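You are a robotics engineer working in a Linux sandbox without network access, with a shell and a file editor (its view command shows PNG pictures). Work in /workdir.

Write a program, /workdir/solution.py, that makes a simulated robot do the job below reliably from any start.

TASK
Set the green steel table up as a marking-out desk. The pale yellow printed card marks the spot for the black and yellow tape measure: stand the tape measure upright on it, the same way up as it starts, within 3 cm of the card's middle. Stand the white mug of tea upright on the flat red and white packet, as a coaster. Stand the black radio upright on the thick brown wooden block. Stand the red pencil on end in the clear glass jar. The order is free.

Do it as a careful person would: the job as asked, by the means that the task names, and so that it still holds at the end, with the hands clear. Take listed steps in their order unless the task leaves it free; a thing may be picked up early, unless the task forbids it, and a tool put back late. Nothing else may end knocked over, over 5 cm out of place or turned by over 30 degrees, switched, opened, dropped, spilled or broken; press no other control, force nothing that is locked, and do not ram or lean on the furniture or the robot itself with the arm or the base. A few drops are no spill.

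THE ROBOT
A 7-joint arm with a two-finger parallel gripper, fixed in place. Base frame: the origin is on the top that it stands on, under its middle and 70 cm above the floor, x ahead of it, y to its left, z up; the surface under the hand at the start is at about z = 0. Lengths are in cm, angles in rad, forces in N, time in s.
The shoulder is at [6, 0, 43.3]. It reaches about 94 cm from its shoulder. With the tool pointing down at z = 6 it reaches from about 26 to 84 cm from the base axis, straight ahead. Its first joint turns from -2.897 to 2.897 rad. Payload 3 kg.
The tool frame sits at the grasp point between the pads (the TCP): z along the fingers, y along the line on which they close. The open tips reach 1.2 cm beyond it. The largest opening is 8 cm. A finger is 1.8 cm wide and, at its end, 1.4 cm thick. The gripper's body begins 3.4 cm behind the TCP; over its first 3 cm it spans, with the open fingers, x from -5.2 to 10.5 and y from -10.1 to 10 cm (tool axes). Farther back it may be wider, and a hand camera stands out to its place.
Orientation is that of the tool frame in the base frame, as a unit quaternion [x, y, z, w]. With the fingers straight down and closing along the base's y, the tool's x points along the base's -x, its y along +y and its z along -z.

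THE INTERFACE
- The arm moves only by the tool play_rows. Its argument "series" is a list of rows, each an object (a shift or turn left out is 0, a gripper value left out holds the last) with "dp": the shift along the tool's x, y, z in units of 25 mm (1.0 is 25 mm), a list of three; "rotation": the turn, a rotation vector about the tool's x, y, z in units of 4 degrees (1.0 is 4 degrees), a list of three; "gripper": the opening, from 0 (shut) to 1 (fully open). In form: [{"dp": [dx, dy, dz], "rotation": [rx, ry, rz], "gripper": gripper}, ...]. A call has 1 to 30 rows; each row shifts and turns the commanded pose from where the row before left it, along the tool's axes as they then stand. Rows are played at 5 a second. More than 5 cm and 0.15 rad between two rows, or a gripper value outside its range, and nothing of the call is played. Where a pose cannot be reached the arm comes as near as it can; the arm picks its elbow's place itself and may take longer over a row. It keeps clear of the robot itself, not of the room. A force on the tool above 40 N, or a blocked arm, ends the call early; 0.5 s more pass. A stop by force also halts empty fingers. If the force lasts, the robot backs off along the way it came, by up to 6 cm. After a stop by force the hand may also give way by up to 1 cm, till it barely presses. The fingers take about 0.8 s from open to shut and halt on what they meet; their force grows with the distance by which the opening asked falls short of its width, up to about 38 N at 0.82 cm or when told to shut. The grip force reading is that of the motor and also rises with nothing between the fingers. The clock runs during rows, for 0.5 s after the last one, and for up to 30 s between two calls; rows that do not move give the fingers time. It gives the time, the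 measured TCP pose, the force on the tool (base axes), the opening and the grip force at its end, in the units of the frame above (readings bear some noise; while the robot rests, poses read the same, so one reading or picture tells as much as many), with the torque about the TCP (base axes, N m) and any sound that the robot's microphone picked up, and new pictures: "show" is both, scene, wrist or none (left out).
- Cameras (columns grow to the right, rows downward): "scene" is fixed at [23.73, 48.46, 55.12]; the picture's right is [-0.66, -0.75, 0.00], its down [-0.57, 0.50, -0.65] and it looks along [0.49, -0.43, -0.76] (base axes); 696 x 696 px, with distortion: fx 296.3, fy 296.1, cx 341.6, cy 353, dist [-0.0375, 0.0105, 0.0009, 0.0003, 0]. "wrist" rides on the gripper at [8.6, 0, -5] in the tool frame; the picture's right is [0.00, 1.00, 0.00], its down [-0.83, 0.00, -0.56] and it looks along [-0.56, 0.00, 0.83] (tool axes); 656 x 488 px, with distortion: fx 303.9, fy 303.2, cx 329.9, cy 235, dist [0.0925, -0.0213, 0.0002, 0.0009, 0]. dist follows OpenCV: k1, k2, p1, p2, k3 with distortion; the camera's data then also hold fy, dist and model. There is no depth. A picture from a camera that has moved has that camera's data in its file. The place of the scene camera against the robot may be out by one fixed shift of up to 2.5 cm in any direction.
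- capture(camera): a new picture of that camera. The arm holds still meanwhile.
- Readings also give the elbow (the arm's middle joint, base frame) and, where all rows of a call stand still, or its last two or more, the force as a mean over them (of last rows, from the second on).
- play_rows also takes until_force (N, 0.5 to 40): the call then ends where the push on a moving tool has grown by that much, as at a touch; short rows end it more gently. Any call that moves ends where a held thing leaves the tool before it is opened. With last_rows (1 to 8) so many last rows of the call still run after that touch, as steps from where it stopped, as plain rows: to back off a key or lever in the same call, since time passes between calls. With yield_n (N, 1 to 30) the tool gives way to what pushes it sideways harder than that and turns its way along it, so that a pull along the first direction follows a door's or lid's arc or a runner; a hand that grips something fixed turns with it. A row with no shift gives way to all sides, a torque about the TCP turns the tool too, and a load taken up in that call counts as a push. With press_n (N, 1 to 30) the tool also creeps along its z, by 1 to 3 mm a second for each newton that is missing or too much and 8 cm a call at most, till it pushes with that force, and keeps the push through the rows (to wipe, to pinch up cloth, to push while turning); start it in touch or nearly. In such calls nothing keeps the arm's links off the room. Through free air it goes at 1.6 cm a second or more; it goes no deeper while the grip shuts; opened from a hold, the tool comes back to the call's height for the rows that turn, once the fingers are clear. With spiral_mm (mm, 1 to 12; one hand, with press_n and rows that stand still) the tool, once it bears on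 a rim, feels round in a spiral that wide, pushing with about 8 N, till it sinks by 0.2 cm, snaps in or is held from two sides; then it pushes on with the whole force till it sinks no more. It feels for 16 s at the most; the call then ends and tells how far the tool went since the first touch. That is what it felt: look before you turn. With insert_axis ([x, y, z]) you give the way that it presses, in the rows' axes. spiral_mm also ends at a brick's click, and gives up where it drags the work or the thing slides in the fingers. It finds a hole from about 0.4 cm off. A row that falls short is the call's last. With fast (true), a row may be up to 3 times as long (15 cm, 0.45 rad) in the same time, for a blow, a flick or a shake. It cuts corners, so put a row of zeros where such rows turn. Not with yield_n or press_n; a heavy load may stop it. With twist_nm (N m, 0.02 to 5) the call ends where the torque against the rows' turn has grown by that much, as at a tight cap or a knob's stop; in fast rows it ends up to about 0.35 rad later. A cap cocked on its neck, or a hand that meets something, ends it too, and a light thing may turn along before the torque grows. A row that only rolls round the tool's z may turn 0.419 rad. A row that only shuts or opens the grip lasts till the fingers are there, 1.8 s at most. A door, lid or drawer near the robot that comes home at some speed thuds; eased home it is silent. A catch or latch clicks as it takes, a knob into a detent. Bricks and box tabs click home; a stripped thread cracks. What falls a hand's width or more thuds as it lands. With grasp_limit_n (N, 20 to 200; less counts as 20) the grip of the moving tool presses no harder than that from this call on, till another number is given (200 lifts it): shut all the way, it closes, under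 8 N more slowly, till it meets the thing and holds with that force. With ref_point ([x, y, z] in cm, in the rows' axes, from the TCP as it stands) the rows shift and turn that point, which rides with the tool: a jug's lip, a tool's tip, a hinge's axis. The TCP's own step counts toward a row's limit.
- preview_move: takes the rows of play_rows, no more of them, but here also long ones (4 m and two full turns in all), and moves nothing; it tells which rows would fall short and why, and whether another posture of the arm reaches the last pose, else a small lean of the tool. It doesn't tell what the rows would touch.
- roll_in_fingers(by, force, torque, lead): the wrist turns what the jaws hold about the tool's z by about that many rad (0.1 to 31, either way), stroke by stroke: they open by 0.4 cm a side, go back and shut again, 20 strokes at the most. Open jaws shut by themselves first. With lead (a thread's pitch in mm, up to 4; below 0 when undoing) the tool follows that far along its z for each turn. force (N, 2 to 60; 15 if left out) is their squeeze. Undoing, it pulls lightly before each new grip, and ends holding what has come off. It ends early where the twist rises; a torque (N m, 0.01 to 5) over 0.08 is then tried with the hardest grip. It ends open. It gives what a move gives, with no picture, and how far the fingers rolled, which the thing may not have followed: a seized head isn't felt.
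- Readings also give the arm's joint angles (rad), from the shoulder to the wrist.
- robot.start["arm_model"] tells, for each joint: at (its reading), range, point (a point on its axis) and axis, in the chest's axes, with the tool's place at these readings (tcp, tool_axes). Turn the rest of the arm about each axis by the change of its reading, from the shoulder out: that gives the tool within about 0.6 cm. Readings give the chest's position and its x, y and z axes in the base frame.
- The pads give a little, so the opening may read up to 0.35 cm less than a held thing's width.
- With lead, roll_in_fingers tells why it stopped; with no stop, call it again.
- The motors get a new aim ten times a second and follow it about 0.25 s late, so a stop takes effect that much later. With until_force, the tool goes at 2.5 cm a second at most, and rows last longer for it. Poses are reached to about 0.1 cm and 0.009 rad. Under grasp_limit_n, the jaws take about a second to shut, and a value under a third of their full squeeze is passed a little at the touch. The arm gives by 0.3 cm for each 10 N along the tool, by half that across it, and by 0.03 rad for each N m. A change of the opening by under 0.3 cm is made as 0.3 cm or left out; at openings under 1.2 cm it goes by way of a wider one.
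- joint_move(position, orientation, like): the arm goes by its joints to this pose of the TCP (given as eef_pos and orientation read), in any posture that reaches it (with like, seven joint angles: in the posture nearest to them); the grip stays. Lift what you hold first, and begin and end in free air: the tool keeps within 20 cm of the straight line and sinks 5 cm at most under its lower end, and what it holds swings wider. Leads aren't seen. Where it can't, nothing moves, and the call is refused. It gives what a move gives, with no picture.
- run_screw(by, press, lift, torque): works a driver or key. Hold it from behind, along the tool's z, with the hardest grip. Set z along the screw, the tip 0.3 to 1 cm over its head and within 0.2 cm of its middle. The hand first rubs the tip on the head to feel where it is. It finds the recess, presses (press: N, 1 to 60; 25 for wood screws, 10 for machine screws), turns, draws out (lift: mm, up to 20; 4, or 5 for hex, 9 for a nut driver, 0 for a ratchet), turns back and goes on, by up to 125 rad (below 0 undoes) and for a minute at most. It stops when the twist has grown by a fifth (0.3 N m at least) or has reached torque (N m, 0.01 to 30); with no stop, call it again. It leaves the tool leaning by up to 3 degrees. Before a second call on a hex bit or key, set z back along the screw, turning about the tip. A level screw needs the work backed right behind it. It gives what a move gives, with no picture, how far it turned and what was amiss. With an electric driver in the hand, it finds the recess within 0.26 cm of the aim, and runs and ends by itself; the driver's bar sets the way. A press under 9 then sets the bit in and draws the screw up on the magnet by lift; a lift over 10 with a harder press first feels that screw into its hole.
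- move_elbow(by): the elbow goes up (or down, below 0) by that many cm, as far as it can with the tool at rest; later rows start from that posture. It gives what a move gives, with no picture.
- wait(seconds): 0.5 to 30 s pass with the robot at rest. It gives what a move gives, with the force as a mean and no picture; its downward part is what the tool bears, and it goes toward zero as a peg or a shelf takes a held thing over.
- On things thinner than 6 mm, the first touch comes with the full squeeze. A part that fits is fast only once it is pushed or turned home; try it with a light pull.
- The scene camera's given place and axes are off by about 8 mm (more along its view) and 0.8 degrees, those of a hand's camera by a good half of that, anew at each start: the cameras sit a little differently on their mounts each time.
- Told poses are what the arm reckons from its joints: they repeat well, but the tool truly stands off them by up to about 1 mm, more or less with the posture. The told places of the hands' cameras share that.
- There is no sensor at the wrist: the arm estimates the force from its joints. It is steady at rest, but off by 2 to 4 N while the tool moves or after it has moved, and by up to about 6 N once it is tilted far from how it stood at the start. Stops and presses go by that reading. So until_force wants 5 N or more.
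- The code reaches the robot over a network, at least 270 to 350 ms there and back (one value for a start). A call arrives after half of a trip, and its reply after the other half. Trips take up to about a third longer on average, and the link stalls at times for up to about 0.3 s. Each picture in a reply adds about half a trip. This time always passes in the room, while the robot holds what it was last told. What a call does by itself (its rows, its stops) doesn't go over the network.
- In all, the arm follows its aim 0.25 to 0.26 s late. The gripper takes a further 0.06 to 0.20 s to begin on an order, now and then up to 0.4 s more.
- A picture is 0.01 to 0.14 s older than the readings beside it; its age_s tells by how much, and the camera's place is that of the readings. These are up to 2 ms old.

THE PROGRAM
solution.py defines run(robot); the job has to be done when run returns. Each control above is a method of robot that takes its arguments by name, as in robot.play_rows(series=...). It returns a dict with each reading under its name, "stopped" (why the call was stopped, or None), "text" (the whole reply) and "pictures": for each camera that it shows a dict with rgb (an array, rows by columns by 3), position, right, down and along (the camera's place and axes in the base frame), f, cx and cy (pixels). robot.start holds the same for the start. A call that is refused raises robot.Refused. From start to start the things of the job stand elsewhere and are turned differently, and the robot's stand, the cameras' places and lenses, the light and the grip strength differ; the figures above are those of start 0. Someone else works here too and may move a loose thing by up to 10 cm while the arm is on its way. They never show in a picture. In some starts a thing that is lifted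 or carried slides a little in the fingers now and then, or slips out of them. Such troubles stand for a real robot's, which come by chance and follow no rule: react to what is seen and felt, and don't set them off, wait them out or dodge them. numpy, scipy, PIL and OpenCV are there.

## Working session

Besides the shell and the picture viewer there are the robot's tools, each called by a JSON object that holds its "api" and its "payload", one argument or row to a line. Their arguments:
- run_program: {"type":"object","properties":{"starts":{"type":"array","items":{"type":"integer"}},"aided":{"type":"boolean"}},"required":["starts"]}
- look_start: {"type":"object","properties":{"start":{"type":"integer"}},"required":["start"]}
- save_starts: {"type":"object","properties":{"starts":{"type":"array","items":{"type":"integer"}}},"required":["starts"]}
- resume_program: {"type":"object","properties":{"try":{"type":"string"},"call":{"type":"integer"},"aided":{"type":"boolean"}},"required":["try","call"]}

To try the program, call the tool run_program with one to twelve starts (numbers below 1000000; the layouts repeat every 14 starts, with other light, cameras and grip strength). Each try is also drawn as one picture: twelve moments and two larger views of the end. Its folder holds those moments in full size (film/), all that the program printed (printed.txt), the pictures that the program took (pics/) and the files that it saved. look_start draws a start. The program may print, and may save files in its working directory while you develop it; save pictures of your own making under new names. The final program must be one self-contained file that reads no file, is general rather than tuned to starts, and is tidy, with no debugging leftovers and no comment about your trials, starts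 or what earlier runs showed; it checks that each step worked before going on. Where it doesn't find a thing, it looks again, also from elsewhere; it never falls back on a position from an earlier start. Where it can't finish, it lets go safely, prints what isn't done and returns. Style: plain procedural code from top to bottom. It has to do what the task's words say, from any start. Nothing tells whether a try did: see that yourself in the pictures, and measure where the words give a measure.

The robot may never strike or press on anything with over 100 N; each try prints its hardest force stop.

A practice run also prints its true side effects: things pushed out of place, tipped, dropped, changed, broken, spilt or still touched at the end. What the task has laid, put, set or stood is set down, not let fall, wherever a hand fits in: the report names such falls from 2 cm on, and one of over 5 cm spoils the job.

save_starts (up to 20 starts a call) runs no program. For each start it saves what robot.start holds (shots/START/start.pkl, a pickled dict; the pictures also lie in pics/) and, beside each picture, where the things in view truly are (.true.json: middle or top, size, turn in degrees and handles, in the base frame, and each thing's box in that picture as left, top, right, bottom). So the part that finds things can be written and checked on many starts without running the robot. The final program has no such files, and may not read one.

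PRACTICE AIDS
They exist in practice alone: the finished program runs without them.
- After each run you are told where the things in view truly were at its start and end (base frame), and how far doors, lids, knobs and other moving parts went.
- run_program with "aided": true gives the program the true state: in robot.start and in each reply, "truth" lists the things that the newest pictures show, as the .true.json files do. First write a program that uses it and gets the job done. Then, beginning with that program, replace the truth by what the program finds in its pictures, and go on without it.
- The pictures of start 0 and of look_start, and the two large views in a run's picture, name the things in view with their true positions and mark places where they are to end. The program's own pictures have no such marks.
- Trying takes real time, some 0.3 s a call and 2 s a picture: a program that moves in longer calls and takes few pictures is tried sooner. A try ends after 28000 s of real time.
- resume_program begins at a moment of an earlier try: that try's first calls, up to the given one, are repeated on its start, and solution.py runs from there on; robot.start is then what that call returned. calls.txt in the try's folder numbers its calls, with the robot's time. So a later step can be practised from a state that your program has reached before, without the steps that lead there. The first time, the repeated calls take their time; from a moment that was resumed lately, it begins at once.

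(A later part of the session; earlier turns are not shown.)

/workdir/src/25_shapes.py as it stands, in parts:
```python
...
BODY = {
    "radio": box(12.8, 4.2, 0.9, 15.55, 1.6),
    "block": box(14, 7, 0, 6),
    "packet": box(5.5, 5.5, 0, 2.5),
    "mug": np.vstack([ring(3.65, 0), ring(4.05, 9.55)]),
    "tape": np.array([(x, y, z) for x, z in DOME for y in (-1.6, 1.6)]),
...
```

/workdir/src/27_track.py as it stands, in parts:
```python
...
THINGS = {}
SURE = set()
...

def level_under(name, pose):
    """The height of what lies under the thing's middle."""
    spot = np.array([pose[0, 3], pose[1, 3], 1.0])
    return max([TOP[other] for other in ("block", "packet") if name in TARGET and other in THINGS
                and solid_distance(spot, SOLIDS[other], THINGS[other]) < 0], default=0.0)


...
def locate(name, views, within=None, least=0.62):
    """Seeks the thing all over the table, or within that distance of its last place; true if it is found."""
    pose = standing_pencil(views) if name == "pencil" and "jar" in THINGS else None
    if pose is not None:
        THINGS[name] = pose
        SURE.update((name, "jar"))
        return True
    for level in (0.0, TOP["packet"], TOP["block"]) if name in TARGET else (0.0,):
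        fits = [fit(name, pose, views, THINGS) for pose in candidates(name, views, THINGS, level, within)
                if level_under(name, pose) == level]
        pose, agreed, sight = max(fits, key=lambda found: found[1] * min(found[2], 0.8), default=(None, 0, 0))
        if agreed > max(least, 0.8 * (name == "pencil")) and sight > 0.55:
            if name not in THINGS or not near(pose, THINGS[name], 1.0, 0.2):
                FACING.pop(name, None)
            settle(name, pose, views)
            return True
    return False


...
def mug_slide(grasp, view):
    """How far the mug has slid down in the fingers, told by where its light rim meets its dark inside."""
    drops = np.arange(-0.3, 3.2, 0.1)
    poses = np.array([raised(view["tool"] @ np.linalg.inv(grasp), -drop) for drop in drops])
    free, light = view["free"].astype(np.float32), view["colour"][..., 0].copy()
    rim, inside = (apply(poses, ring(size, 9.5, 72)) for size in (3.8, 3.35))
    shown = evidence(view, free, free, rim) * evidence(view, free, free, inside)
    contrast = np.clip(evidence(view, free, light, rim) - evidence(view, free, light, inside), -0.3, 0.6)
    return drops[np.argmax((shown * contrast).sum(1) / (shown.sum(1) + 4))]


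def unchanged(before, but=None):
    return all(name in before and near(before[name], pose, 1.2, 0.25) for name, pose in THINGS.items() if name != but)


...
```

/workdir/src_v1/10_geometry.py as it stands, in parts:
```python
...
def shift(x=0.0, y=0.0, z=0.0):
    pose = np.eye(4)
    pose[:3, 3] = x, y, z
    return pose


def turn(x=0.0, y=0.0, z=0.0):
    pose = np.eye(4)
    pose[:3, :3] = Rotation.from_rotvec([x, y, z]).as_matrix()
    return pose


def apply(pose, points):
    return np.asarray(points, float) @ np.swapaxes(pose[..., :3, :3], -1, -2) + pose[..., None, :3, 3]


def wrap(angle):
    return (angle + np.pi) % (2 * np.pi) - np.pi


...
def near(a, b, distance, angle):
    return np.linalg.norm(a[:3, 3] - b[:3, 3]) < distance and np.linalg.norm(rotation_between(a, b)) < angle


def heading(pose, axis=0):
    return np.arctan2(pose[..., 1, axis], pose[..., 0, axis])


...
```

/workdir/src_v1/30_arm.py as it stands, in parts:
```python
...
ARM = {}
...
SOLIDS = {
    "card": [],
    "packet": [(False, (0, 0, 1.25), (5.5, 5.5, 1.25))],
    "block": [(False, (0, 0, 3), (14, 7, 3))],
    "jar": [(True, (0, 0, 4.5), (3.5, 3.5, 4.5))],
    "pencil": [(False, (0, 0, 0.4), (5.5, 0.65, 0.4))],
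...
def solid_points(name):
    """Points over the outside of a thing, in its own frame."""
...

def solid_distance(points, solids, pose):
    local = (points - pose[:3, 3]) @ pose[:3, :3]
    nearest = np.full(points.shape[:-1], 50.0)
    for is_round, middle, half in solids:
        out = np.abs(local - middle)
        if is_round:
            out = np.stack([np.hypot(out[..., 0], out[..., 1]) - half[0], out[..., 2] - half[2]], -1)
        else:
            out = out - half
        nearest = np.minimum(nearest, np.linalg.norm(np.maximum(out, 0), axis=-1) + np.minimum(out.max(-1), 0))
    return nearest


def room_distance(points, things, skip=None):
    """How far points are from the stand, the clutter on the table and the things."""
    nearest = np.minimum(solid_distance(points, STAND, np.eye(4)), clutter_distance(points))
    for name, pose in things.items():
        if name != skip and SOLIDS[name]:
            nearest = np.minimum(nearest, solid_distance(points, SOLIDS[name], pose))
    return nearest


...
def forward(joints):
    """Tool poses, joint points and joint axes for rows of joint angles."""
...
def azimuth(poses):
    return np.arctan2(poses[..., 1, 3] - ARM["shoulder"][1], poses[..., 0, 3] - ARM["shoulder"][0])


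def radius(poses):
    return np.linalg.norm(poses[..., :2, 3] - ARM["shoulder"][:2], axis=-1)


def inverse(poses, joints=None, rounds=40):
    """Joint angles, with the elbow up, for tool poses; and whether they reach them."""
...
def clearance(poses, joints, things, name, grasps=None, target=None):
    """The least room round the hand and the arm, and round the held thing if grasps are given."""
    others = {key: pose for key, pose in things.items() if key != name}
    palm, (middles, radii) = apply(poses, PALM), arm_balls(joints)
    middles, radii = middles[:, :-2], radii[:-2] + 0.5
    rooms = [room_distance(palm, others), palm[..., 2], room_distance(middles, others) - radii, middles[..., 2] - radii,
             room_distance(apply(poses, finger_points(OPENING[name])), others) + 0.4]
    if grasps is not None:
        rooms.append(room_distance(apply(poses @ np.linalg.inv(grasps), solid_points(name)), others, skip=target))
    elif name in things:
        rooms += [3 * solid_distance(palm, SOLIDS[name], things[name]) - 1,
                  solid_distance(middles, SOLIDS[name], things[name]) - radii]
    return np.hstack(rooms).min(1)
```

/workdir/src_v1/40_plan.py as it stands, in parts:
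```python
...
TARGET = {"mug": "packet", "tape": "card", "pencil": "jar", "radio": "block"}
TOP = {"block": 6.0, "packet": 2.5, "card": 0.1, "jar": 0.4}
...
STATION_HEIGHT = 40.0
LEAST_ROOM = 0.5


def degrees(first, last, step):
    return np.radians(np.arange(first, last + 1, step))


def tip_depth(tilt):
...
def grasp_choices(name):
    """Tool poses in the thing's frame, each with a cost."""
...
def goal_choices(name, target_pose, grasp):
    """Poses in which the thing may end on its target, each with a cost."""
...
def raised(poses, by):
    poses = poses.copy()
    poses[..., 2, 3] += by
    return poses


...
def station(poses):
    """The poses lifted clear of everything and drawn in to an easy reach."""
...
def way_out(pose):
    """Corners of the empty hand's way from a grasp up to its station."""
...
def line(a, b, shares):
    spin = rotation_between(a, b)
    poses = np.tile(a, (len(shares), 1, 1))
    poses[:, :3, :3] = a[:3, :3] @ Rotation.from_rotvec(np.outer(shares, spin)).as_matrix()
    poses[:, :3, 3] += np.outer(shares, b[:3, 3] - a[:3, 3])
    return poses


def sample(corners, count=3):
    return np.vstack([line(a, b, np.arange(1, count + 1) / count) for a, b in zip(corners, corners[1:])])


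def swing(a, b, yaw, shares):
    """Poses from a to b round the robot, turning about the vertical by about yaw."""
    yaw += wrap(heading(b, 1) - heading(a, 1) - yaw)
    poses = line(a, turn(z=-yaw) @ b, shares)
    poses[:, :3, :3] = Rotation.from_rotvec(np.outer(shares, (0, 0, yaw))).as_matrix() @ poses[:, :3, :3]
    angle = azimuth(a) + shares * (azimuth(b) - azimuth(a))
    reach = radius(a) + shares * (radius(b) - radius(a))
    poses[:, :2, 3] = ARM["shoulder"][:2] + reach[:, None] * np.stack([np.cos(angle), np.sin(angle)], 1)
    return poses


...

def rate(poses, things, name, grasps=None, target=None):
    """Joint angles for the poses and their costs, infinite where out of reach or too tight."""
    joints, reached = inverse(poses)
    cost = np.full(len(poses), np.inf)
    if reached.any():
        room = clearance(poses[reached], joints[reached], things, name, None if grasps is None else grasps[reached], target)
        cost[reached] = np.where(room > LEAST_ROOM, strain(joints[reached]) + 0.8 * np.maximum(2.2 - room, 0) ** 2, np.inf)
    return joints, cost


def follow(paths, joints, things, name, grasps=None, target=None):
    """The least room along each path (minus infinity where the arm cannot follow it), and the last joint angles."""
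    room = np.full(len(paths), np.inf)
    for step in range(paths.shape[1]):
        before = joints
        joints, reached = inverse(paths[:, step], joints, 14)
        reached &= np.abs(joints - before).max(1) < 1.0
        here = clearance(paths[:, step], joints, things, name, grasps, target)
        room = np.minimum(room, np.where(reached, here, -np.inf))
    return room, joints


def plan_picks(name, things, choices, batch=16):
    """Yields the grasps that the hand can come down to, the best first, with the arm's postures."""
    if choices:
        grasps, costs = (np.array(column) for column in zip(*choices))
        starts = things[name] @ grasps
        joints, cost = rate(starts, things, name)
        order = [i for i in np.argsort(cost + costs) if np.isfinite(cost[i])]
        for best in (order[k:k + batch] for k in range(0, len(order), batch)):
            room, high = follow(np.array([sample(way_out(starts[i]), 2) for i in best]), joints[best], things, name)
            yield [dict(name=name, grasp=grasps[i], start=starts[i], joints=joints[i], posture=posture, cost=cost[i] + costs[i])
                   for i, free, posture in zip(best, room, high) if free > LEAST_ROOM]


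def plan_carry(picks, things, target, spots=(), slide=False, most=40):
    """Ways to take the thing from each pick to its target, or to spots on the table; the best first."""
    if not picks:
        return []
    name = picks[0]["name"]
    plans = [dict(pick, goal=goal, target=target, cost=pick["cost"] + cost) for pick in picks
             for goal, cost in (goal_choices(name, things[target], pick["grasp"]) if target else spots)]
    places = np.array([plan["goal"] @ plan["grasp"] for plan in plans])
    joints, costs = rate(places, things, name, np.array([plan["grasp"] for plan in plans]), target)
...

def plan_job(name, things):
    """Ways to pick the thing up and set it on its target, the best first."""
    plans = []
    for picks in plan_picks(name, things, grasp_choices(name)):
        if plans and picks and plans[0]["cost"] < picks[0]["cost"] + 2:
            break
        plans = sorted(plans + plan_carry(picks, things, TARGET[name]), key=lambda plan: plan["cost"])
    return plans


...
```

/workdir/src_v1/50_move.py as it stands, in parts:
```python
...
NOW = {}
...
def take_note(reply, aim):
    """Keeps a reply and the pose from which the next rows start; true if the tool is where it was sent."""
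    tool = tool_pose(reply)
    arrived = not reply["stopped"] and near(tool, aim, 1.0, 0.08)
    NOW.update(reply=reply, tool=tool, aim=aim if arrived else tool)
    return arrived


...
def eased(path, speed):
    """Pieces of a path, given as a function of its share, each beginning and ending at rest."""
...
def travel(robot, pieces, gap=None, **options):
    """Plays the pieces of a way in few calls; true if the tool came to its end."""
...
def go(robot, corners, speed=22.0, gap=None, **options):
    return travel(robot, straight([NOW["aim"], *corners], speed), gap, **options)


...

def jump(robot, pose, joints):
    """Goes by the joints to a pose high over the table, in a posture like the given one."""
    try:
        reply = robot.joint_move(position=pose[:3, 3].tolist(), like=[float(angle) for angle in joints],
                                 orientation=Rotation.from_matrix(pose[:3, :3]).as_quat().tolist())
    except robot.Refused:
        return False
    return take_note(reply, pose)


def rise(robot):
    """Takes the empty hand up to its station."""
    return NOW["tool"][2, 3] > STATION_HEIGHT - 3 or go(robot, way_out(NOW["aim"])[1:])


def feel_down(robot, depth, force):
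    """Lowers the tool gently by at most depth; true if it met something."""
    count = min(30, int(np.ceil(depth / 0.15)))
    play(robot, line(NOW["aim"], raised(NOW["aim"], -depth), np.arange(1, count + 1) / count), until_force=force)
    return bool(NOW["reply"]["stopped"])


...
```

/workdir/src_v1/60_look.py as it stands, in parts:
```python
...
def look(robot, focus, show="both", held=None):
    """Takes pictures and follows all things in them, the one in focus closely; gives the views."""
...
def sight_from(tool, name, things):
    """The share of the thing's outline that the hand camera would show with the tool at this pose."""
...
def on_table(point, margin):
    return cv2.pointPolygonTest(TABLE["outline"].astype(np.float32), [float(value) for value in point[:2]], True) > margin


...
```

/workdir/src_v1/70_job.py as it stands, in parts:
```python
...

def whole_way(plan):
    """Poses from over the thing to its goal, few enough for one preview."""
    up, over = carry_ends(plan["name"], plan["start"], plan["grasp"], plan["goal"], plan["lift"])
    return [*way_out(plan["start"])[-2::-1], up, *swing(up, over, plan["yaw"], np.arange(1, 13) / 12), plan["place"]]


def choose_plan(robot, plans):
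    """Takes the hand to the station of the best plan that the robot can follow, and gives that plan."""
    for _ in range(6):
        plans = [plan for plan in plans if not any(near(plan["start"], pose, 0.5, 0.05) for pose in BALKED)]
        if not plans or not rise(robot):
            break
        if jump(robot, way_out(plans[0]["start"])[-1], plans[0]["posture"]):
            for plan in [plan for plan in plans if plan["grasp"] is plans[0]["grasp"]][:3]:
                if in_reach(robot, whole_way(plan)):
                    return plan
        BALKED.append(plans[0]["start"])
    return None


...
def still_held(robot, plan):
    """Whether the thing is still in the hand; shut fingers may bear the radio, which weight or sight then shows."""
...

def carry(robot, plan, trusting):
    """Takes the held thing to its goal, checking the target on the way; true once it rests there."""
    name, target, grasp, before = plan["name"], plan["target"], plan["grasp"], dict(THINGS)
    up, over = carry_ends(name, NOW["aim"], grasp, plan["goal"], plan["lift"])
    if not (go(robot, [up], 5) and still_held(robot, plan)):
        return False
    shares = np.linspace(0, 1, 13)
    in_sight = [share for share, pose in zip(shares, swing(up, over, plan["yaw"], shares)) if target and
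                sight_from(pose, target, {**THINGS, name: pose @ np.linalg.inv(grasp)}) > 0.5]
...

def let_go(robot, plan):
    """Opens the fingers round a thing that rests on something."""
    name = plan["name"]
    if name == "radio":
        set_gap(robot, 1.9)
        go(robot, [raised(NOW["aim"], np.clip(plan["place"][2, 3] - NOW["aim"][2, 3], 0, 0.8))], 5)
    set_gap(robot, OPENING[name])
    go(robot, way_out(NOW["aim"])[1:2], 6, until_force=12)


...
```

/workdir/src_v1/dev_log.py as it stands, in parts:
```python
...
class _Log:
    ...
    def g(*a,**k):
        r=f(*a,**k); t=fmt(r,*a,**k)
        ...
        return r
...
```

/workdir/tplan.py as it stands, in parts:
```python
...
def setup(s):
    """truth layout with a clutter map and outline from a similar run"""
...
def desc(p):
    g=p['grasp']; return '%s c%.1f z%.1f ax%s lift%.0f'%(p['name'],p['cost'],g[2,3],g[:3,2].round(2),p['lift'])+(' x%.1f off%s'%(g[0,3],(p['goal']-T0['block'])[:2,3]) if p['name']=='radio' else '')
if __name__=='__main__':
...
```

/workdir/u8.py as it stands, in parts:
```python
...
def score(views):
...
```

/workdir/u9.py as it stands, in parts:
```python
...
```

View /workdir/v/a.png

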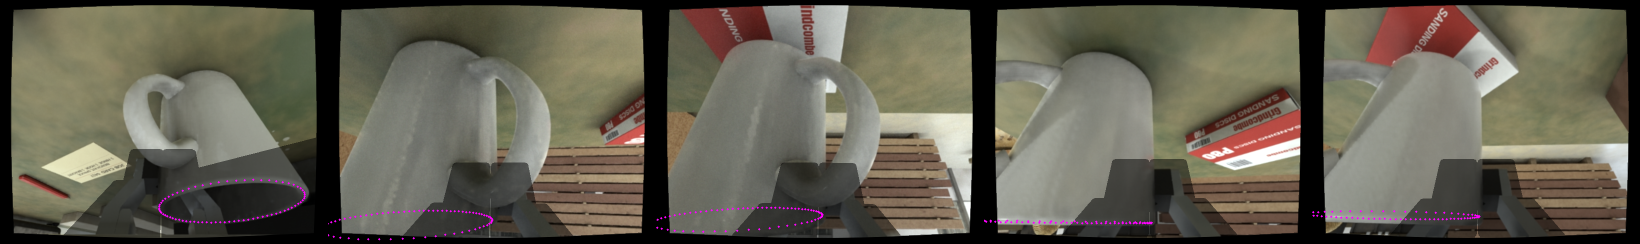

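```bash
cd /workdir && python3 - <<'E'
p='src/27_track.py'; s=open(p).read()
s=s.replace('''    return drops[np.argmax((shown * contrast).sum(1) / (shown.sum(1) + 4))]
''','''    score = (shown * contrast).sum(1) / (shown.sum(1) + 4)
    return drops[np.argmax(score)] if score.max() > 0.17 else 0.0
''')
open(p,'w').write(s)

p='src/30_arm.py'; s=open(p).read()
s=s.replace('''    "card": [],
''','''    "card": [(False, (0, 0, 0.05), (6.35, 3.8, 0.05))],
''')
s=s.replace('''def solid_distance(points''','''SURFACE = {name: solid_points(name) for name in SOLIDS}


def solid_distance(points''')
s=s.replace('''def room_distance(points, things, skip=None):
    """How far points are from the stand, the clutter on the table and the things."""''','''def room_distance(points, things, skip=()):
    """How far points are from the stand, the clutter on the table and the things."""''')
s=s.replace("        if name != skip and SOLIDS[name]:","        if name not in skip:")
s=s.replace('''    others = {key: pose for key, pose in things.items() if key != name}
    palm, (middles''','''    others = {key: pose for key, pose in things.items() if key not in (name, "card")}
    palm, (middles''')
s=s.replace("solid_points(name)), others, skip=target))","SURFACE[name]), others, (target,)))")
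open(p,'w').write(s)

p='src/40_plan.py'; s=open(p).read()
s=s.replace('''LEAST_ROOM = 0.5
''','''LEAST_ROOM = 0.5

# Things are carried low, so that a slip does little harm; each has a cost per cm of way and cm of further height.
LOW = 1.5
FALL_COST = {"mug": 0.03, "tape": 0.03, "pencil": 0.004, "radio": 0.002}
SHARES = np.linspace(0, 1, 17)
''')
a=s.index('def swing('); b=s.index('def rate(')
s=s[:a]+'''def swing(plan, shares, height):
    """Tool poses along a plan's way round the robot, with the held thing's underside at that height."""
    a, b = plan["start"], plan["place"]
    yaw = plan["yaw"] + wrap(heading(b, 1) - heading(a, 1) - plan["yaw"])
    poses = line(a, turn(z=-yaw) @ b, shares)
    poses[:, :3, :3] = Rotation.from_rotvec(np.outer(shares, (0, 0, yaw))).as_matrix() @ poses[:, :3, :3]
    angle = azimuth(a) + shares * (azimuth(b) - azimuth(a))
    reach = radius(a) + shares * (radius(b) - radius(a))
    poses[:, :2, 3] = ARM["shoulder"][:2] + reach[:, None] * np.stack([np.cos(angle), np.sin(angle)], 1)
    poses[:, :2, 3] += np.outer(np.sin(np.pi * shares), plan["bow"])
    return raised(poses, height - apply(poses @ np.linalg.inv(plan["grasp"]), SURFACE[plan["name"]])[..., 2].min(1))


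def bow_round(plan, things):
    """Bends a plan's way round what lies on the table; notes its length, and for how many steps it is over bare table."""
    name, options = plan["name"], []
    way = (plan["place"] - plan["start"])[:2, 3]
    aside = way[::-1] * (1, -1) / max(np.linalg.norm(way), 12.0)
    poses = swing(dict(plan, bow=np.zeros(2)), SHARES, 0.0)
    feet = SURFACE[name] if name == "pencil" else SURFACE[name][SURFACE[name][:, 2] < 5]
    shadow = apply(poses @ np.linalg.inv(plan["grasp"]), feet) * (1, 1, 0)
    for size in (0, -4, 4, -8, 8, -13, 13, -19, 19):
        bend = np.outer(np.sin(np.pi * SHARES), (*size * aside, 0))
        room = room_distance(shadow + bend[:, None], things, (name,)).min(1)
        places = poses[:, :3, 3] + bend
        reach = np.linalg.norm(places[:, :2] - ARM["shoulder"][:2], axis=1)
        if size == 0 or (reach.max() <= max(reach[0], reach[-1], 76) and reach.min() >= min(reach[0], reach[-1], 34)
                         and all(on_table(place, 6) for place in places[3:-3])):
            clear = np.append(room[1:] > min(room[0] - 0.1, 1.5), False).argmin()
            lengths = np.linalg.norm(np.diff(places[:, :2], axis=0), axis=1)
            options.append((lengths[clear:].sum() + 0.35 * abs(size), size, clear, lengths.sum()))
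    _, size, clear, length = min(options)
    plan.update(bow=size * aside, clear=clear, length=length)


'''+s[b:]
a=s.index('def follow('); b=s.index('def plan_picks(')
s=s[:a]+'''def follow(paths, joints, things, name, grasps=None, target=None):
    """The room at each pose of the paths (minus infinity where the arm cannot follow), and the joint angles there."""
    rooms, postures = [], []
    for poses in np.swapaxes(paths, 0, 1):
        before = joints
        joints, reached = inverse(poses, joints, 14)
        reached &= np.abs(joints - before).max(1) < 1.0
        rooms.append(np.where(reached, clearance(poses, joints, things, name, grasps, target), -np.inf))
        postures.append(joints)
    return np.stack(rooms, 1), np.stack(postures, 1)


'''+s[b:]
s=s.replace("for i, free, posture in zip(best, room, high) if free > LEAST_ROOM]","for i, free, posture in zip(best, room.min(1), high[:, -1]) if free > LEAST_ROOM]")
a=s.index('def plan_carry('); b=s.index('def plan_job(')
s=s[:a]+'''def plan_places(picks, things, target, spots, most):
    """The easiest pairs of a pick and a place, on the target or at one of the spots."""
    name = picks[0]["name"]
    plans = [dict(pick, goal=goal, target=target, cost=pick["cost"] + cost) for pick in picks
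             for goal, cost in (goal_choices(name, things[target], pick["grasp"]) if target else spots)]
    places = np.array([plan["goal"] @ plan["grasp"] for plan in plans])
    joints, costs = rate(places, things, name, np.array([plan["grasp"] for plan in plans]), target)
    for plan, place, there, cost in zip(plans, places, joints, costs):
        twist = there[6] - plan["joints"][6]
        plan.update(place=place, cost=plan["cost"] + cost + 0.3 * abs(twist),
                    yaw=azimuth(place) - azimuth(plan["start"]) - twist)
    return sorted((plan for plan in plans if np.isfinite(plan["cost"])), key=lambda plan: plan["cost"])[:most]


def plan_carry(picks, things, target, spots=(), slide=False, most=40):
    """Ways from the picks to their places, the best first: low as far as the table is clear, then stepping up."""
    plans = plan_places(picks, things, target, spots, most) if picks else []
    if not plans:
        return []
    name, good = plans[0]["name"], []
    others = {key: pose for key, pose in things.items() if key != name}
    low = 0.0 if slide else LOW + level_under(name, things[name], things)
    for plan in plans:
        bow_round(plan, things)
    joints, held = (np.array([plan[key] for plan in plans]) for key in ("joints", "grasp"))
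    rooms, joints = follow(np.array([swing(plan, SHARES, low) for plan in plans]), joints, things, name, held)
    for plan, room, postures in zip(plans, rooms, joints):
        clear = min(plan["clear"], np.append(room[1:] > min(room[0] - 0.1, 1.3), False).argmin()) * (room[0] > LEAST_ROOM)
        plan.update(low=low, step=SHARES[clear], halt=postures[clear] if clear else plan["joints"])
    if slide:
        return [dict(plan, lift=0.0) for plan in plans if plan["step"] == 1]
    lowest = max(low, LOW + {None: 0.0, "jar": 9.5}.get(target, TOP.get(target, 0.0) + 0.6))
    for lift in lowest + np.array([0, 2.4, 5, 8, 12, 17, 23]):
        costs = [plan["cost"] + (lift - LOW) * FALL_COST[name] * (6 + plan["length"] * (1 - plan["step"])) for plan in plans]
        if not plans or good and good[0]["cost"] < min(costs):
            break
        across = np.array([swing(plan, np.linspace(plan["step"], 1, 13), lift) for plan in plans])
        up = [sample([swing(plan, np.array([plan["step"]]), low)[0] if plan["step"] else plan["start"], way[0]])
              for plan, way in zip(plans, across)]
        down = [sample([way[-1], plan["place"]]) for plan, way in zip(plans, across)]
        out = [sample(way_out(plan["place"]), 2) for plan in plans]
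        joints, held = (np.array([plan[key] for plan in plans]) for key in ("halt", "grasp"))
        clear = np.ones(len(plans), bool)
        for paths, setting, margin in ((up, (things, name, held, target), 0.0), (across, (things, name, held), 0.8),
                                       (down, (things, name, held, target), 0.0), (out, (others, name), 0.0)):
            rooms, postures = follow(np.array(paths), joints, *setting)
            clear, joints = clear & (rooms.min(1) > LEAST_ROOM + margin), postures[:, -1]
        good += [dict(plan, lift=lift, cost=cost) for plan, cost, ok in zip(plans, costs, clear) if ok]
        good.sort(key=lambda plan: plan["cost"])
        plans = [plan for plan, ok in zip(plans, clear) if not ok]
    return good


'''+s[b:]
s=s.replace('''    others = {key: pose for key, pose in things.items() if key != name}
    room = room_distance(spots[:, :3, 3], others)
    if "card" in things:
        room = np.minimum(room, np.linalg.norm(spots[:, :2, 3] - things["card"][:2, 3], axis=1) - 6)
    room -= np.linalg.norm(BODY[name][:, :2], axis=1).max()
''','''    room = room_distance(spots[:, :3, 3], things, (name,)) - np.linalg.norm(BODY[name][:, :2], axis=1).max()
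''')
s=s.replace('''        if plans and picks and plans[0]["cost"] < picks[0]["cost"] + 2:''','''        if plans and picks and plans[0]["cost"] < picks[0]["cost"] + 3.5:''')
open(p,'w').write(s)

p='src/27_track.py'; s=open(p).read()
s=s.replace('''def level_under(name, pose):
    """The height of what lies under the thing's middle."""
    spot = np.array([pose[0, 3], pose[1, 3], 1.0])
    return max([TOP[other] for other in ("block", "packet") if name in TARGET and other in THINGS
                and solid_distance(spot, SOLIDS[other], THINGS[other]) < 0], default=0.0)''','''def level_under(name, pose, things):
    """The height of what lies under the thing's middle."""
    spot = np.array([pose[0, 3], pose[1, 3], 1.0])
    return max([TOP[other] for other in ("block", "packet") if name in TARGET and other in things
                and solid_distance(spot, SOLIDS[other], things[other]) < 0], default=0.0)''')
s=s.replace("level_under(name, pose) == level","level_under(name, pose, THINGS) == level")
open(p,'w').write(s)

s=open('tplan.py').read()
s=s.replace("lift%.0f'%(p['name'],p['cost'],g[2,3],g[:3,2].round(2),p['lift'])","lift%.1f step%.2f len%.0f bow%.0f'%(p['name'],p['cost'],g[2,3],g[:3,2].round(1),p['lift'],p['step'],p['length'],np.linalg.norm(p['bow']))")
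open('tplan.py','w').write(s)
E
python3 u9.py; export OMP_NUM_THREADS=1 OPENBLAS_NUM_THREADS=1; time (python3 tplan.py 0 1 2 3 4 5 6 > o0.txt 2>&1 & python3 tplan.py 7 8 9 10 11 12 13 > o1.txt 2>&1; wait); cat o0.txt o1.txt
```

```text
0: 0.1 0.1 | 2: 0.0 0.0 | 3: 0.1 0.1 | 4: 0.3 0.3 | 5: 2.6 2.7 2.6 | 7: 1.1 1.1 | 8: | 1: 0.0 0.0 | 2: 0.0 0.0 | 
1: 0.9 0.8 0.8 0.8 | 2: 1.0 0.9 0.9 0.9 | 3: 1.1 0.8 0.9 0.8 | 5: 0.0 | 6: 0.0 0.0 0.0 0.0 | 7: 0.9 0.7 0.8 0.9 | 8: 1.0 0.6 0.7 0.7 | 9: 0.0 0.0 0.0 0.0 | 10: 0.9 | 11: 0.9 0.8 0.8 0.9 | 12: 1.1 0.9 1.0 1.0 | 13: 0.0 | 0 34s cost 9.2: pencil c3.9 z1.3 ax[-0.  0. -1.] lift11.0 step0.06 len22 bow0 | mug c1.7 z7.2 ax[ 0.  0. -1.] lift4.6 step0.31 len18 bow0 | tape c0.7 z4.5 ax[-0.3  0.  -1. ] lift2.2 step0.56 len25 bow0 | radio c3.0 z17.3 ax[ 0.1  0.1 -1. ] lift8.1 step0.06 len32 bow0 x0.0 off[0. 0.] | 
1 36s cost 7.5: tape c0.4 z4.5 ax[ 0.  0. -1.] lift2.2 step0.69 len32 bow0 | pencil c3.4 z1.5 ax[-0.3  0.  -1. ] lift11.0 step0.06 len16 bow0 | mug c1.9 z7.2 ax[ 0.  0. -1.] lift4.6 step0.81 len56 bow19 | radio c1.9 z17.0 ax[-0.  0. -1.] lift8.1 step0.38 len30 bow4 x0.0 off[0. 0.] | 
2 34s cost 14.2: mug c2.8 z7.6 ax[-0.2 -0.  -1. ] lift4.6 step0.50 len24 bow0 | tape c5.5 z4.0 ax[ 0.8 -0.  -0.6] lift2.2 step0.50 len22 bow0 | pencil c4.3 z1.5 ax[ 0.3 -0.  -1. ] lift11.0 step0.56 len18 bow4 | radio c1.6 z17.0 ax[ 0.  0. -1.] lift8.1 step0.69 len49 bow13 x0.0 off[0. 0.] | 
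3 55s cost 11.0: tape c0.8 z4.5 ax[ 0.3  0.  -1. ] lift2.2 step0.69 len26 bow0 | pencil c2.8 z1.5 ax[-0.3  0.  -1. ] lift11.0 step0.50 len12 bow0 | mug c1.7 z7.2 ax[-0.  0. -1.] lift4.6 step0.50 len23 bow0 | radio c5.8 z17.3 ax[ 0.1 -0.1 -1. ] lift25.1 step0.00 len38 bow0 x-0.0 off[0. 0.] | 
4 30s cost 44.7: DETOUR mug c6.3 z6.2 ax[-0.6  0.  -0.8] lift0.0 step1.00 len11 bow0 [-8.  8.] mug c2.7 z7.6 ax[-0.2  0.1 -1. ] lift4.6 step0.06 len15 bow0 | tape c0.4 z4.5 ax[ 0.  0. -1.] lift2.2 step0.50 len20 bow4 | radio c1.2 z17.0 ax[-0.  0. -1.] lift8.1 step0.25 len37 bow4 x0.0 off[0. 0.] | pencil c3.1 z1.5 ax[-0.3  0.  -0.9] lift11.0 step0.12 len17 bow0 | 
5 30s cost 12.4: tape c0.4 z4.5 ax[-0.  0. -1.] lift2.2 step0.56 len25 bow0 | pencil c2.9 z1.5 ax[-0.3  0.  -0.9] lift11.0 step0.62 len22 bow4 | mug c3.4 z7.6 ax[-0.1  0.1 -1. ] lift4.6 step0.62 len31 bow0 | radio c5.7 z17.5 ax[ 0.1  0.2 -1. ] lift8.1 step0.06 len32 bow0 x0.0 off[ 0.  -1.5] | 
6 34s cost 12.4: pencil c5.1 z1.5 ax[ 0.3 -0.  -1. ] lift11.0 step0.06 len15 bow0 | mug c6.4 z8.3 ax[-0.4 -0.4 -0.9] lift4.6 step0.44 len23 bow0 | tape c0.3 z4.5 ax[ 0.  0. -1.] lift2.2 step0.69 len27 bow4 | radio c0.5 z17.0 ax[-0.  0. -1.] lift8.1 step0.31 len26 bow0 x0.0 off[0. 0.] | 
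7 34s cost 11.3: mug c1.6 z7.2 ax[ 0. -0. -1.] lift4.6 step0.38 len17 bow0 | tape c1.1 z4.4 ax[-0.3  0.  -0.9] lift2.2 step0.88 len75 bow19 | radio c3.0 z17.3 ax[-0.1 -0.1 -1. ] lift8.1 step0.25 len38 bow0 x0.0 off[0. 0.] | pencil c5.7 z1.5 ax[ 0.3 -0.  -0.9] lift11.0 step0.50 len17 bow4 | 
8 37s cost 7.0: mug c2.2 z7.2 ax[-0. -0. -1.] lift4.6 step0.56 len27 bow4 | tape c0.4 z4.5 ax[ 0.  0. -1.] lift2.2 step0.31 len14 bow0 | pencil c3.1 z1.5 ax[-0.3  0.  -1. ] lift11.0 step0.06 len16 bow0 | radio c1.4 z17.0 ax[ 0.  0. -1.] lift8.1 step0.38 len30 bow4 x0.0 off[0. 0.] | 
9 40s cost 9.5: mug c4.3 z7.9 ax[-0.2  0.2 -0.9] lift4.6 step0.31 len17 bow0 | tape c0.3 z4.5 ax[ 0.  0. -1.] lift2.2 step0.00 len7 bow0 | pencil c3.3 z1.5 ax[-0.3  0.  -1. ] lift11.0 step0.62 len23 bow4 | radio c1.6 z17.0 ax[ 0.  0. -1.] lift10.5 step0.38 len34 bow4 x0.0 off[0. 0.] | 
10 34s cost 8.6: mug c2.4 z7.2 ax[-0. -0. -1.] lift4.6 step0.19 len16 bow0 | tape c0.5 z4.5 ax[ 0.1  0.  -1. ] lift2.2 step0.62 len29 bow0 | pencil c4.6 z1.5 ax[ 0.3 -0.  -1. ] lift11.0 step0.44 len22 bow4 | radio c1.1 z17.0 ax[-0.  0. -1.] lift8.1 step0.12 len34 bow0 x0.0 off[0. 0.] | 
11 33s cost 10.4: tape c0.2 z4.5 ax[ 0.  0. -1.] lift2.2 step1.00 len6 bow0 | pencil c4.4 z1.4 ax[-0.1  0.  -1. ] lift11.0 step0.00 len13 bow0 | mug c2.6 z7.2 ax[ 0. -0. -1.] lift4.6 step0.44 len29 bow0 | radio c3.2 z17.1 ax[ 0.1 -0.  -1. ] lift8.1 step0.12 len30 bow0 x0.0 off[0. 0.] | 
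12 93s cost 45.4: mug c1.8 z7.2 ax[-0.  0. -1.] lift4.6 step0.19 len16 bow0 | tape c0.4 z4.5 ax[ 0.  0. -1.] lift2.2 step0.56 len25 bow0 | pencil c3.3 z1.4 ax[-0.1  0.  -1. ] lift11.0 step0.75 len28 bow0 | DETOUR NONE radio 
13 38s cost 11.8: mug c5.6 z8.3 ax[-0.4  0.4 -0.9] lift4.6 step0.38 len19 bow0 | tape c0.4 z4.5 ax[ 0.  0. -1.] lift2.2 step0.00 len10 bow0 | pencil c3.1 z1.5 ax[-0.3  0.  -1. ] lift11.0 step0.75 len26 bow0 | radio c2.7 z17.1 ax[-0.1  0.  -1. ] lift8.1 step0.44 len41 bow4 x0.0 off[0. 0.] | 
real	5m55.505s
user	10m38.805s
sys	0m2.285s
```

```bash
cd /workdir && python3 - <<'E'
p='src/40_plan.py'; s=open(p).read()
s=s.replace("clear = np.append(room[1:] > min(room[0] - 0.1, 1.5), False).argmin()","clear = np.append(room[1:] > np.clip(room[0] - 0.1, 0.3, 1.5), False).argmin()")
open(p,'w').write(s)
E
cat > u13.py <<'E'
from tplan import *
for s in (12,3):
    T=setup(s); print(s,T['radio'][:3,3],np.degrees(heading(T['radio'])),T['block'][:3,3],np.degrees(heading(T['block'])))
    picks=next(filter(None,plan_picks('radio',T,grasp_choices('radio'))))
    plans=plan_places(picks,T,'block',(),40); print(len(picks),len(plans))
    for p in plans[:40:14]:
        bow_round(p,T); print(p['grasp'][:3,3],p['grasp'][:3,2],p['bow'],p['clear'],p['yaw'],p['joints'])
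        for h in (1.5,8.1):
            r,j=follow(swing(p,SHARES,h)[None],p['joints'][None],T,'radio',p['grasp'][None]); print(h,r[0].round(1))
E
python3 u13.py
```

```text
12 [29.   9.3  0. ] -178.0 [67.  12.7  0. ] -38.0
16 40
[-1.5   0.15 17.57] [ 0.17  0.17 -0.97] [  1.24 -18.96] 12 -0.4460565421523113 [ 0.37 -0.07  0.    2.99 -0.24  0.45  0.58]
1.5 [-inf  3.   5.3  7.6  7.1  5.   3.6  3.1  3.5  4.5  6.   3.5  0.7 -0.6 -1.5 -1.5 -1.5]
8.1 [0.4 3.  5.3 7.7 9.8 8.8 8.1 7.9 8.1 8.5 7.5 5.3 3.  2.1 2.1 2.1 2.1]
[-1.5   0.16 17.79] [ 0.17  0.25 -0.95] [  0.45 -12.99] 11 -0.3577011865588775 [ 0.39 -0.07  0.    2.96 -0.36  0.53  0.72]
1.5 [ 0.4  2.8  4.9  7.1  7.9  7.8  7.5  6.8  5.9  4.5  2.9  1.  -0.4 -1.5 -1.5 -1.5 -1.5]
8.1 [0.4 2.8 4.9 7.1 9.1 9.1 8.8 8.2 7.3 6.1 4.7 3.1 2.1 2.1 2.1 2.1 2.1]
[-1.5   0.15 17.57] [ 0.17  0.17 -0.97] [  0.89 -12.97] 10 -0.4473839343269163 [ 0.37 -0.07  0.    2.99 -0.24  0.45  0.58]
1.5 [-inf  3.   5.5  7.1  7.   6.7  6.1  5.3  4.1  2.6  0.8 -0.4 -1.5 -1.5 -1.5 -1.5 -1.5]
8.1 [0.4 3.  5.5 7.9 8.2 7.9 7.4 6.7 5.6 4.4 3.  2.1 2.1 2.1 2.1 2.1 2.1]
3 [22.7 23.7  0. ] -98.00000000000001 [39.5 57.8  0. ] -13.999999999999998
10 40
[-0.   -0.1  17.29] [ 0.09 -0.09 -0.99] [ 0. -0.] 7 1.244215343740974 [ 0.97 -0.02 -0.    2.98  0.13  0.31 -0.59]
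1.5 [-0.4  1.8  3.3  3.2  3.9  3.9  3.2  1.2 -0.4 -1.5 -1.5 -1.5 -1.5 -1.5 -1.5 -1.5 -1.5]
8.1 [1.  2.7 4.3 6.1 6.6 5.8 4.  2.6 2.1 2.1 2.1 2.1 2.1 2.1 2.1 2.1 2.1]
[-1.5  -0.1  17.29] [ 0.09 -0.09 -0.99] [ 6.97 -3.92] 8 -1.6645564612437855 [ 0.99  0.    0.    2.94  0.13  0.32 -0.57]
1.5 [-0.4  0.9  2.2  3.6  4.3  5.   4.2  2.6  1.3 -0.4 -1.5 -1.5 -1.5 -1.5 -1.5 -1.5 -1.5]
8.1 [1.  2.1 2.9 4.  5.2 6.8 5.2 3.7 2.6 2.1 2.1 2.1 2.1 2.1 2.1 2.1 2.1]
[-0.   -0.1  17.29] [ 0.09 -0.09 -0.99] [ 3.6  -1.75] 7 -1.6662250219874304 [ 0.97 -0.02 -0.    2.98  0.13  0.31 -0.59]
1.5 [-0.4  0.4  1.3  2.3  3.8  5.3  3.2  1.1 -0.7 -1.5 -1.5 -1.5 -1.5 -1.5 -1.5 -1.5 -1.5]
8.1 [1.  1.7 2.3 2.9 4.  5.7 3.8 2.4 2.1 2.1 2.1 2.1 2.1 2.1 2.1 2.1 2.1]
```

```bash
cd /workdir && python3 - <<'E'
p='src/30_arm.py'; s=open(p).read()
s=s.replace('''        rooms.append(room_distance(apply(poses @ np.linalg.inv(grasps), SURFACE[name]), others, (target,)))
''','''        # A thing that stands close by something may stay that close while it leaves.
        held, resting = apply(poses @ np.linalg.inv(grasps), SURFACE[name]), apply(things[name], SURFACE[name])
        leaving = np.maximum(1 - np.linalg.norm((held - resting)[..., :2], axis=-1) / 4, 0)
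        allowance = np.maximum(1.5 - room_distance(resting, others, (target,)), 0)
        rooms.append(room_distance(held, others, (target,)) + leaving * allowance)
''')
open(p,'w').write(s)

p='src/50_move.py'; s=open(p).read()
a=s.index('def jump('); b=s.index('def rise(')
s=s[:a]+'''def jump(robot, pose, joints, splits=2):
    """Goes by the joints to a pose high over the table, in a posture like the given one; in stages if need be."""
    try:
        reply = robot.joint_move(position=pose[:3, 3].tolist(), like=[float(angle) for angle in joints],
                                 orientation=Rotation.from_matrix(pose[:3, :3]).as_quat().tolist())
    except robot.Refused:
        half = (joints + NOW["reply"]["joint angles"]) / 2
        return (splits > 0 and jump(robot, station(forward(half[None])[0][0]), half, splits - 1)
                and jump(robot, pose, joints, splits - 1))
    return take_note(reply, pose)


'''+s[b:]
open(p,'w').write(s)

p='src/70_job.py'; s=open(p).read()
a=s.index('def whole_way('); b=s.index('def choose_plan(')
s=s[:a]+'''def whole_way(plan):
    """Poses from over the thing to its goal, few enough for one preview."""
    low = swing(plan, np.linspace(0, plan["step"], 9), plan["low"]) if plan["step"] else []
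    high = swing(plan, np.linspace(plan["step"], 1, 9), plan["lift"])
    return [*way_out(plan["start"])[-2::-1], *low, *high, plan["place"]]


'''+s[b:]
a=s.index('def carry('); b=s.index('def let_go(')
s=s[:a]+'''def all_is_well(robot, plan, before, trusting):
    """Looks whether the mug still sits in the fingers as it did, and whether the other things are where they were."""
    name, target = plan["name"], plan["target"]
    look(robot, target, held=name)
    slid = mug_slide(plan["grasp"], NOW["view"]) if name == "mug" and plan["lift"] else 0.0
    if slid > 0.7:
        plan.update(grasp=raised(plan["grasp"], slid), loose=True)
        return False
    return unchanged(before, name) and (not target or target in SURE or trusting)


def carry(robot, plan, trusting):
    """Takes the held thing to its goal, checking the grip and the target on the way; true once it rests there."""
    name, target, before = plan["name"], plan["target"], dict(THINGS)
    plan["start"] = NOW["aim"]
    heights = np.where(SHARES < plan["step"], plan["low"], plan["lift"])
    in_sight = [share for share, pose in zip(SHARES, swing(plan, SHARES, heights)) if target and share >= plan["step"]
                and sight_from(pose, target, {**THINGS, name: pose @ np.linalg.inv(plan["grasp"])}) > 0.5]
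    in_sight = in_sight[-1:] or [share for share, pose in zip(SHARES, swing(plan, SHARES, heights)) if target
                                 and sight_from(pose, target, {**THINGS, name: pose @ np.linalg.inv(plan["grasp"])}) > 0.5][-1:]
    stops = sorted({0.0, plan["step"], *in_sight, 1.0})
    for begin, end in zip(stops, [*stops[1:], None]):
        height = plan["low"] if begin < plan["step"] else plan["lift"]
        if not (go(robot, swing(plan, np.array([begin]), height), 6) and still_held(robot, plan)):
            return False
        if (begin or not plan["step"]) and not all_is_well(robot, plan, before, trusting):
            return False
        if end and not travel(robot, eased(lambda shares: swing(plan, begin + shares * (end - begin), height), 12 if height else 4)):
            return False
    if not plan["lift"]:
        return True
    offset = shift(*(THINGS[target] - before[target])[:3, 3]) if target else np.eye(4)
    place, over = offset @ plan["place"], offset @ NOW["aim"]
    if not go(robot, [over, raised(place, min(2.2, over[2, 3] - place[2, 3]))], 8, until_force=8):
        return False
    if not (feel_down(robot, NOW["aim"][2, 3] - place[2, 3] + 1.3, 7) and still_held(robot, plan)):
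        SURE.discard(target)
        return False
    if name == "radio" and NOW["aim"][2, 3] > place[2, 3]:
        feel_down(robot, NOW["aim"][2, 3] - place[2, 3] + 0.1, 10)
    look(robot, target, held=name)
    return not target or near(before[target], THINGS[target], 1.5, 0.25) and (target in SURE or trusting)


'''+s[b:]
open(p,'w').write(s)
E
sed -n '/^def do_job/,/^def run/p' src/70_job.py
```

```text
def do_job(robot, name, tries):
    """One try at a job: it ends with an empty hand, and with a look at where the thing now is."""
    target = TARGET[name]
    if not (find(robot, target) and find(robot, name)) or in_place(name):
        return
    plan = choose_plan(robot, plan_job(name, THINGS)) or choose_plan(robot, plan_detour(name, THINGS))
    if plan is None or not pick_up(robot, plan):
        return
    trusting = tries > 2 or name == "tape"
    origin, rests = THINGS[name], carry(robot, plan, trusting)
    for again in range(4):
        if rests or not still_held(robot, plan):
            break
        here = [dict(plan, start=NOW["aim"], joints=np.array(NOW["reply"]["joint angles"]), cost=0.0)]
        plans = plan_carry(here, THINGS, target) if again < 2 and plan["target"] in SURE else []
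        plans = plans or plan_carry(here, THINGS, None, [(origin, 0.0), *free_spots(name, {**THINGS, name: origin}, (0.0,))],
                                    not plan["lift"])
        if plans:
            plan = plans[0]
            rests = carry(robot, plan, trusting)
    if rests or still_held(robot, plan):
        while not rests and NOW["aim"][2, 3] > 1.5:
            rests = feel_down(robot, 4.5, 7)
        let_go(robot, plan)
        THINGS[name] = plan["goal"]
    elif is_standing(name) or THINGS[name][2, 3] > 0.5:
        THINGS[name] = shift(*THINGS[name][:2, 3]) @ turn(z=heading(origin))
    FACING.pop(name, None)
    SURE.clear()
    find(robot, name)


def run(robot):
```

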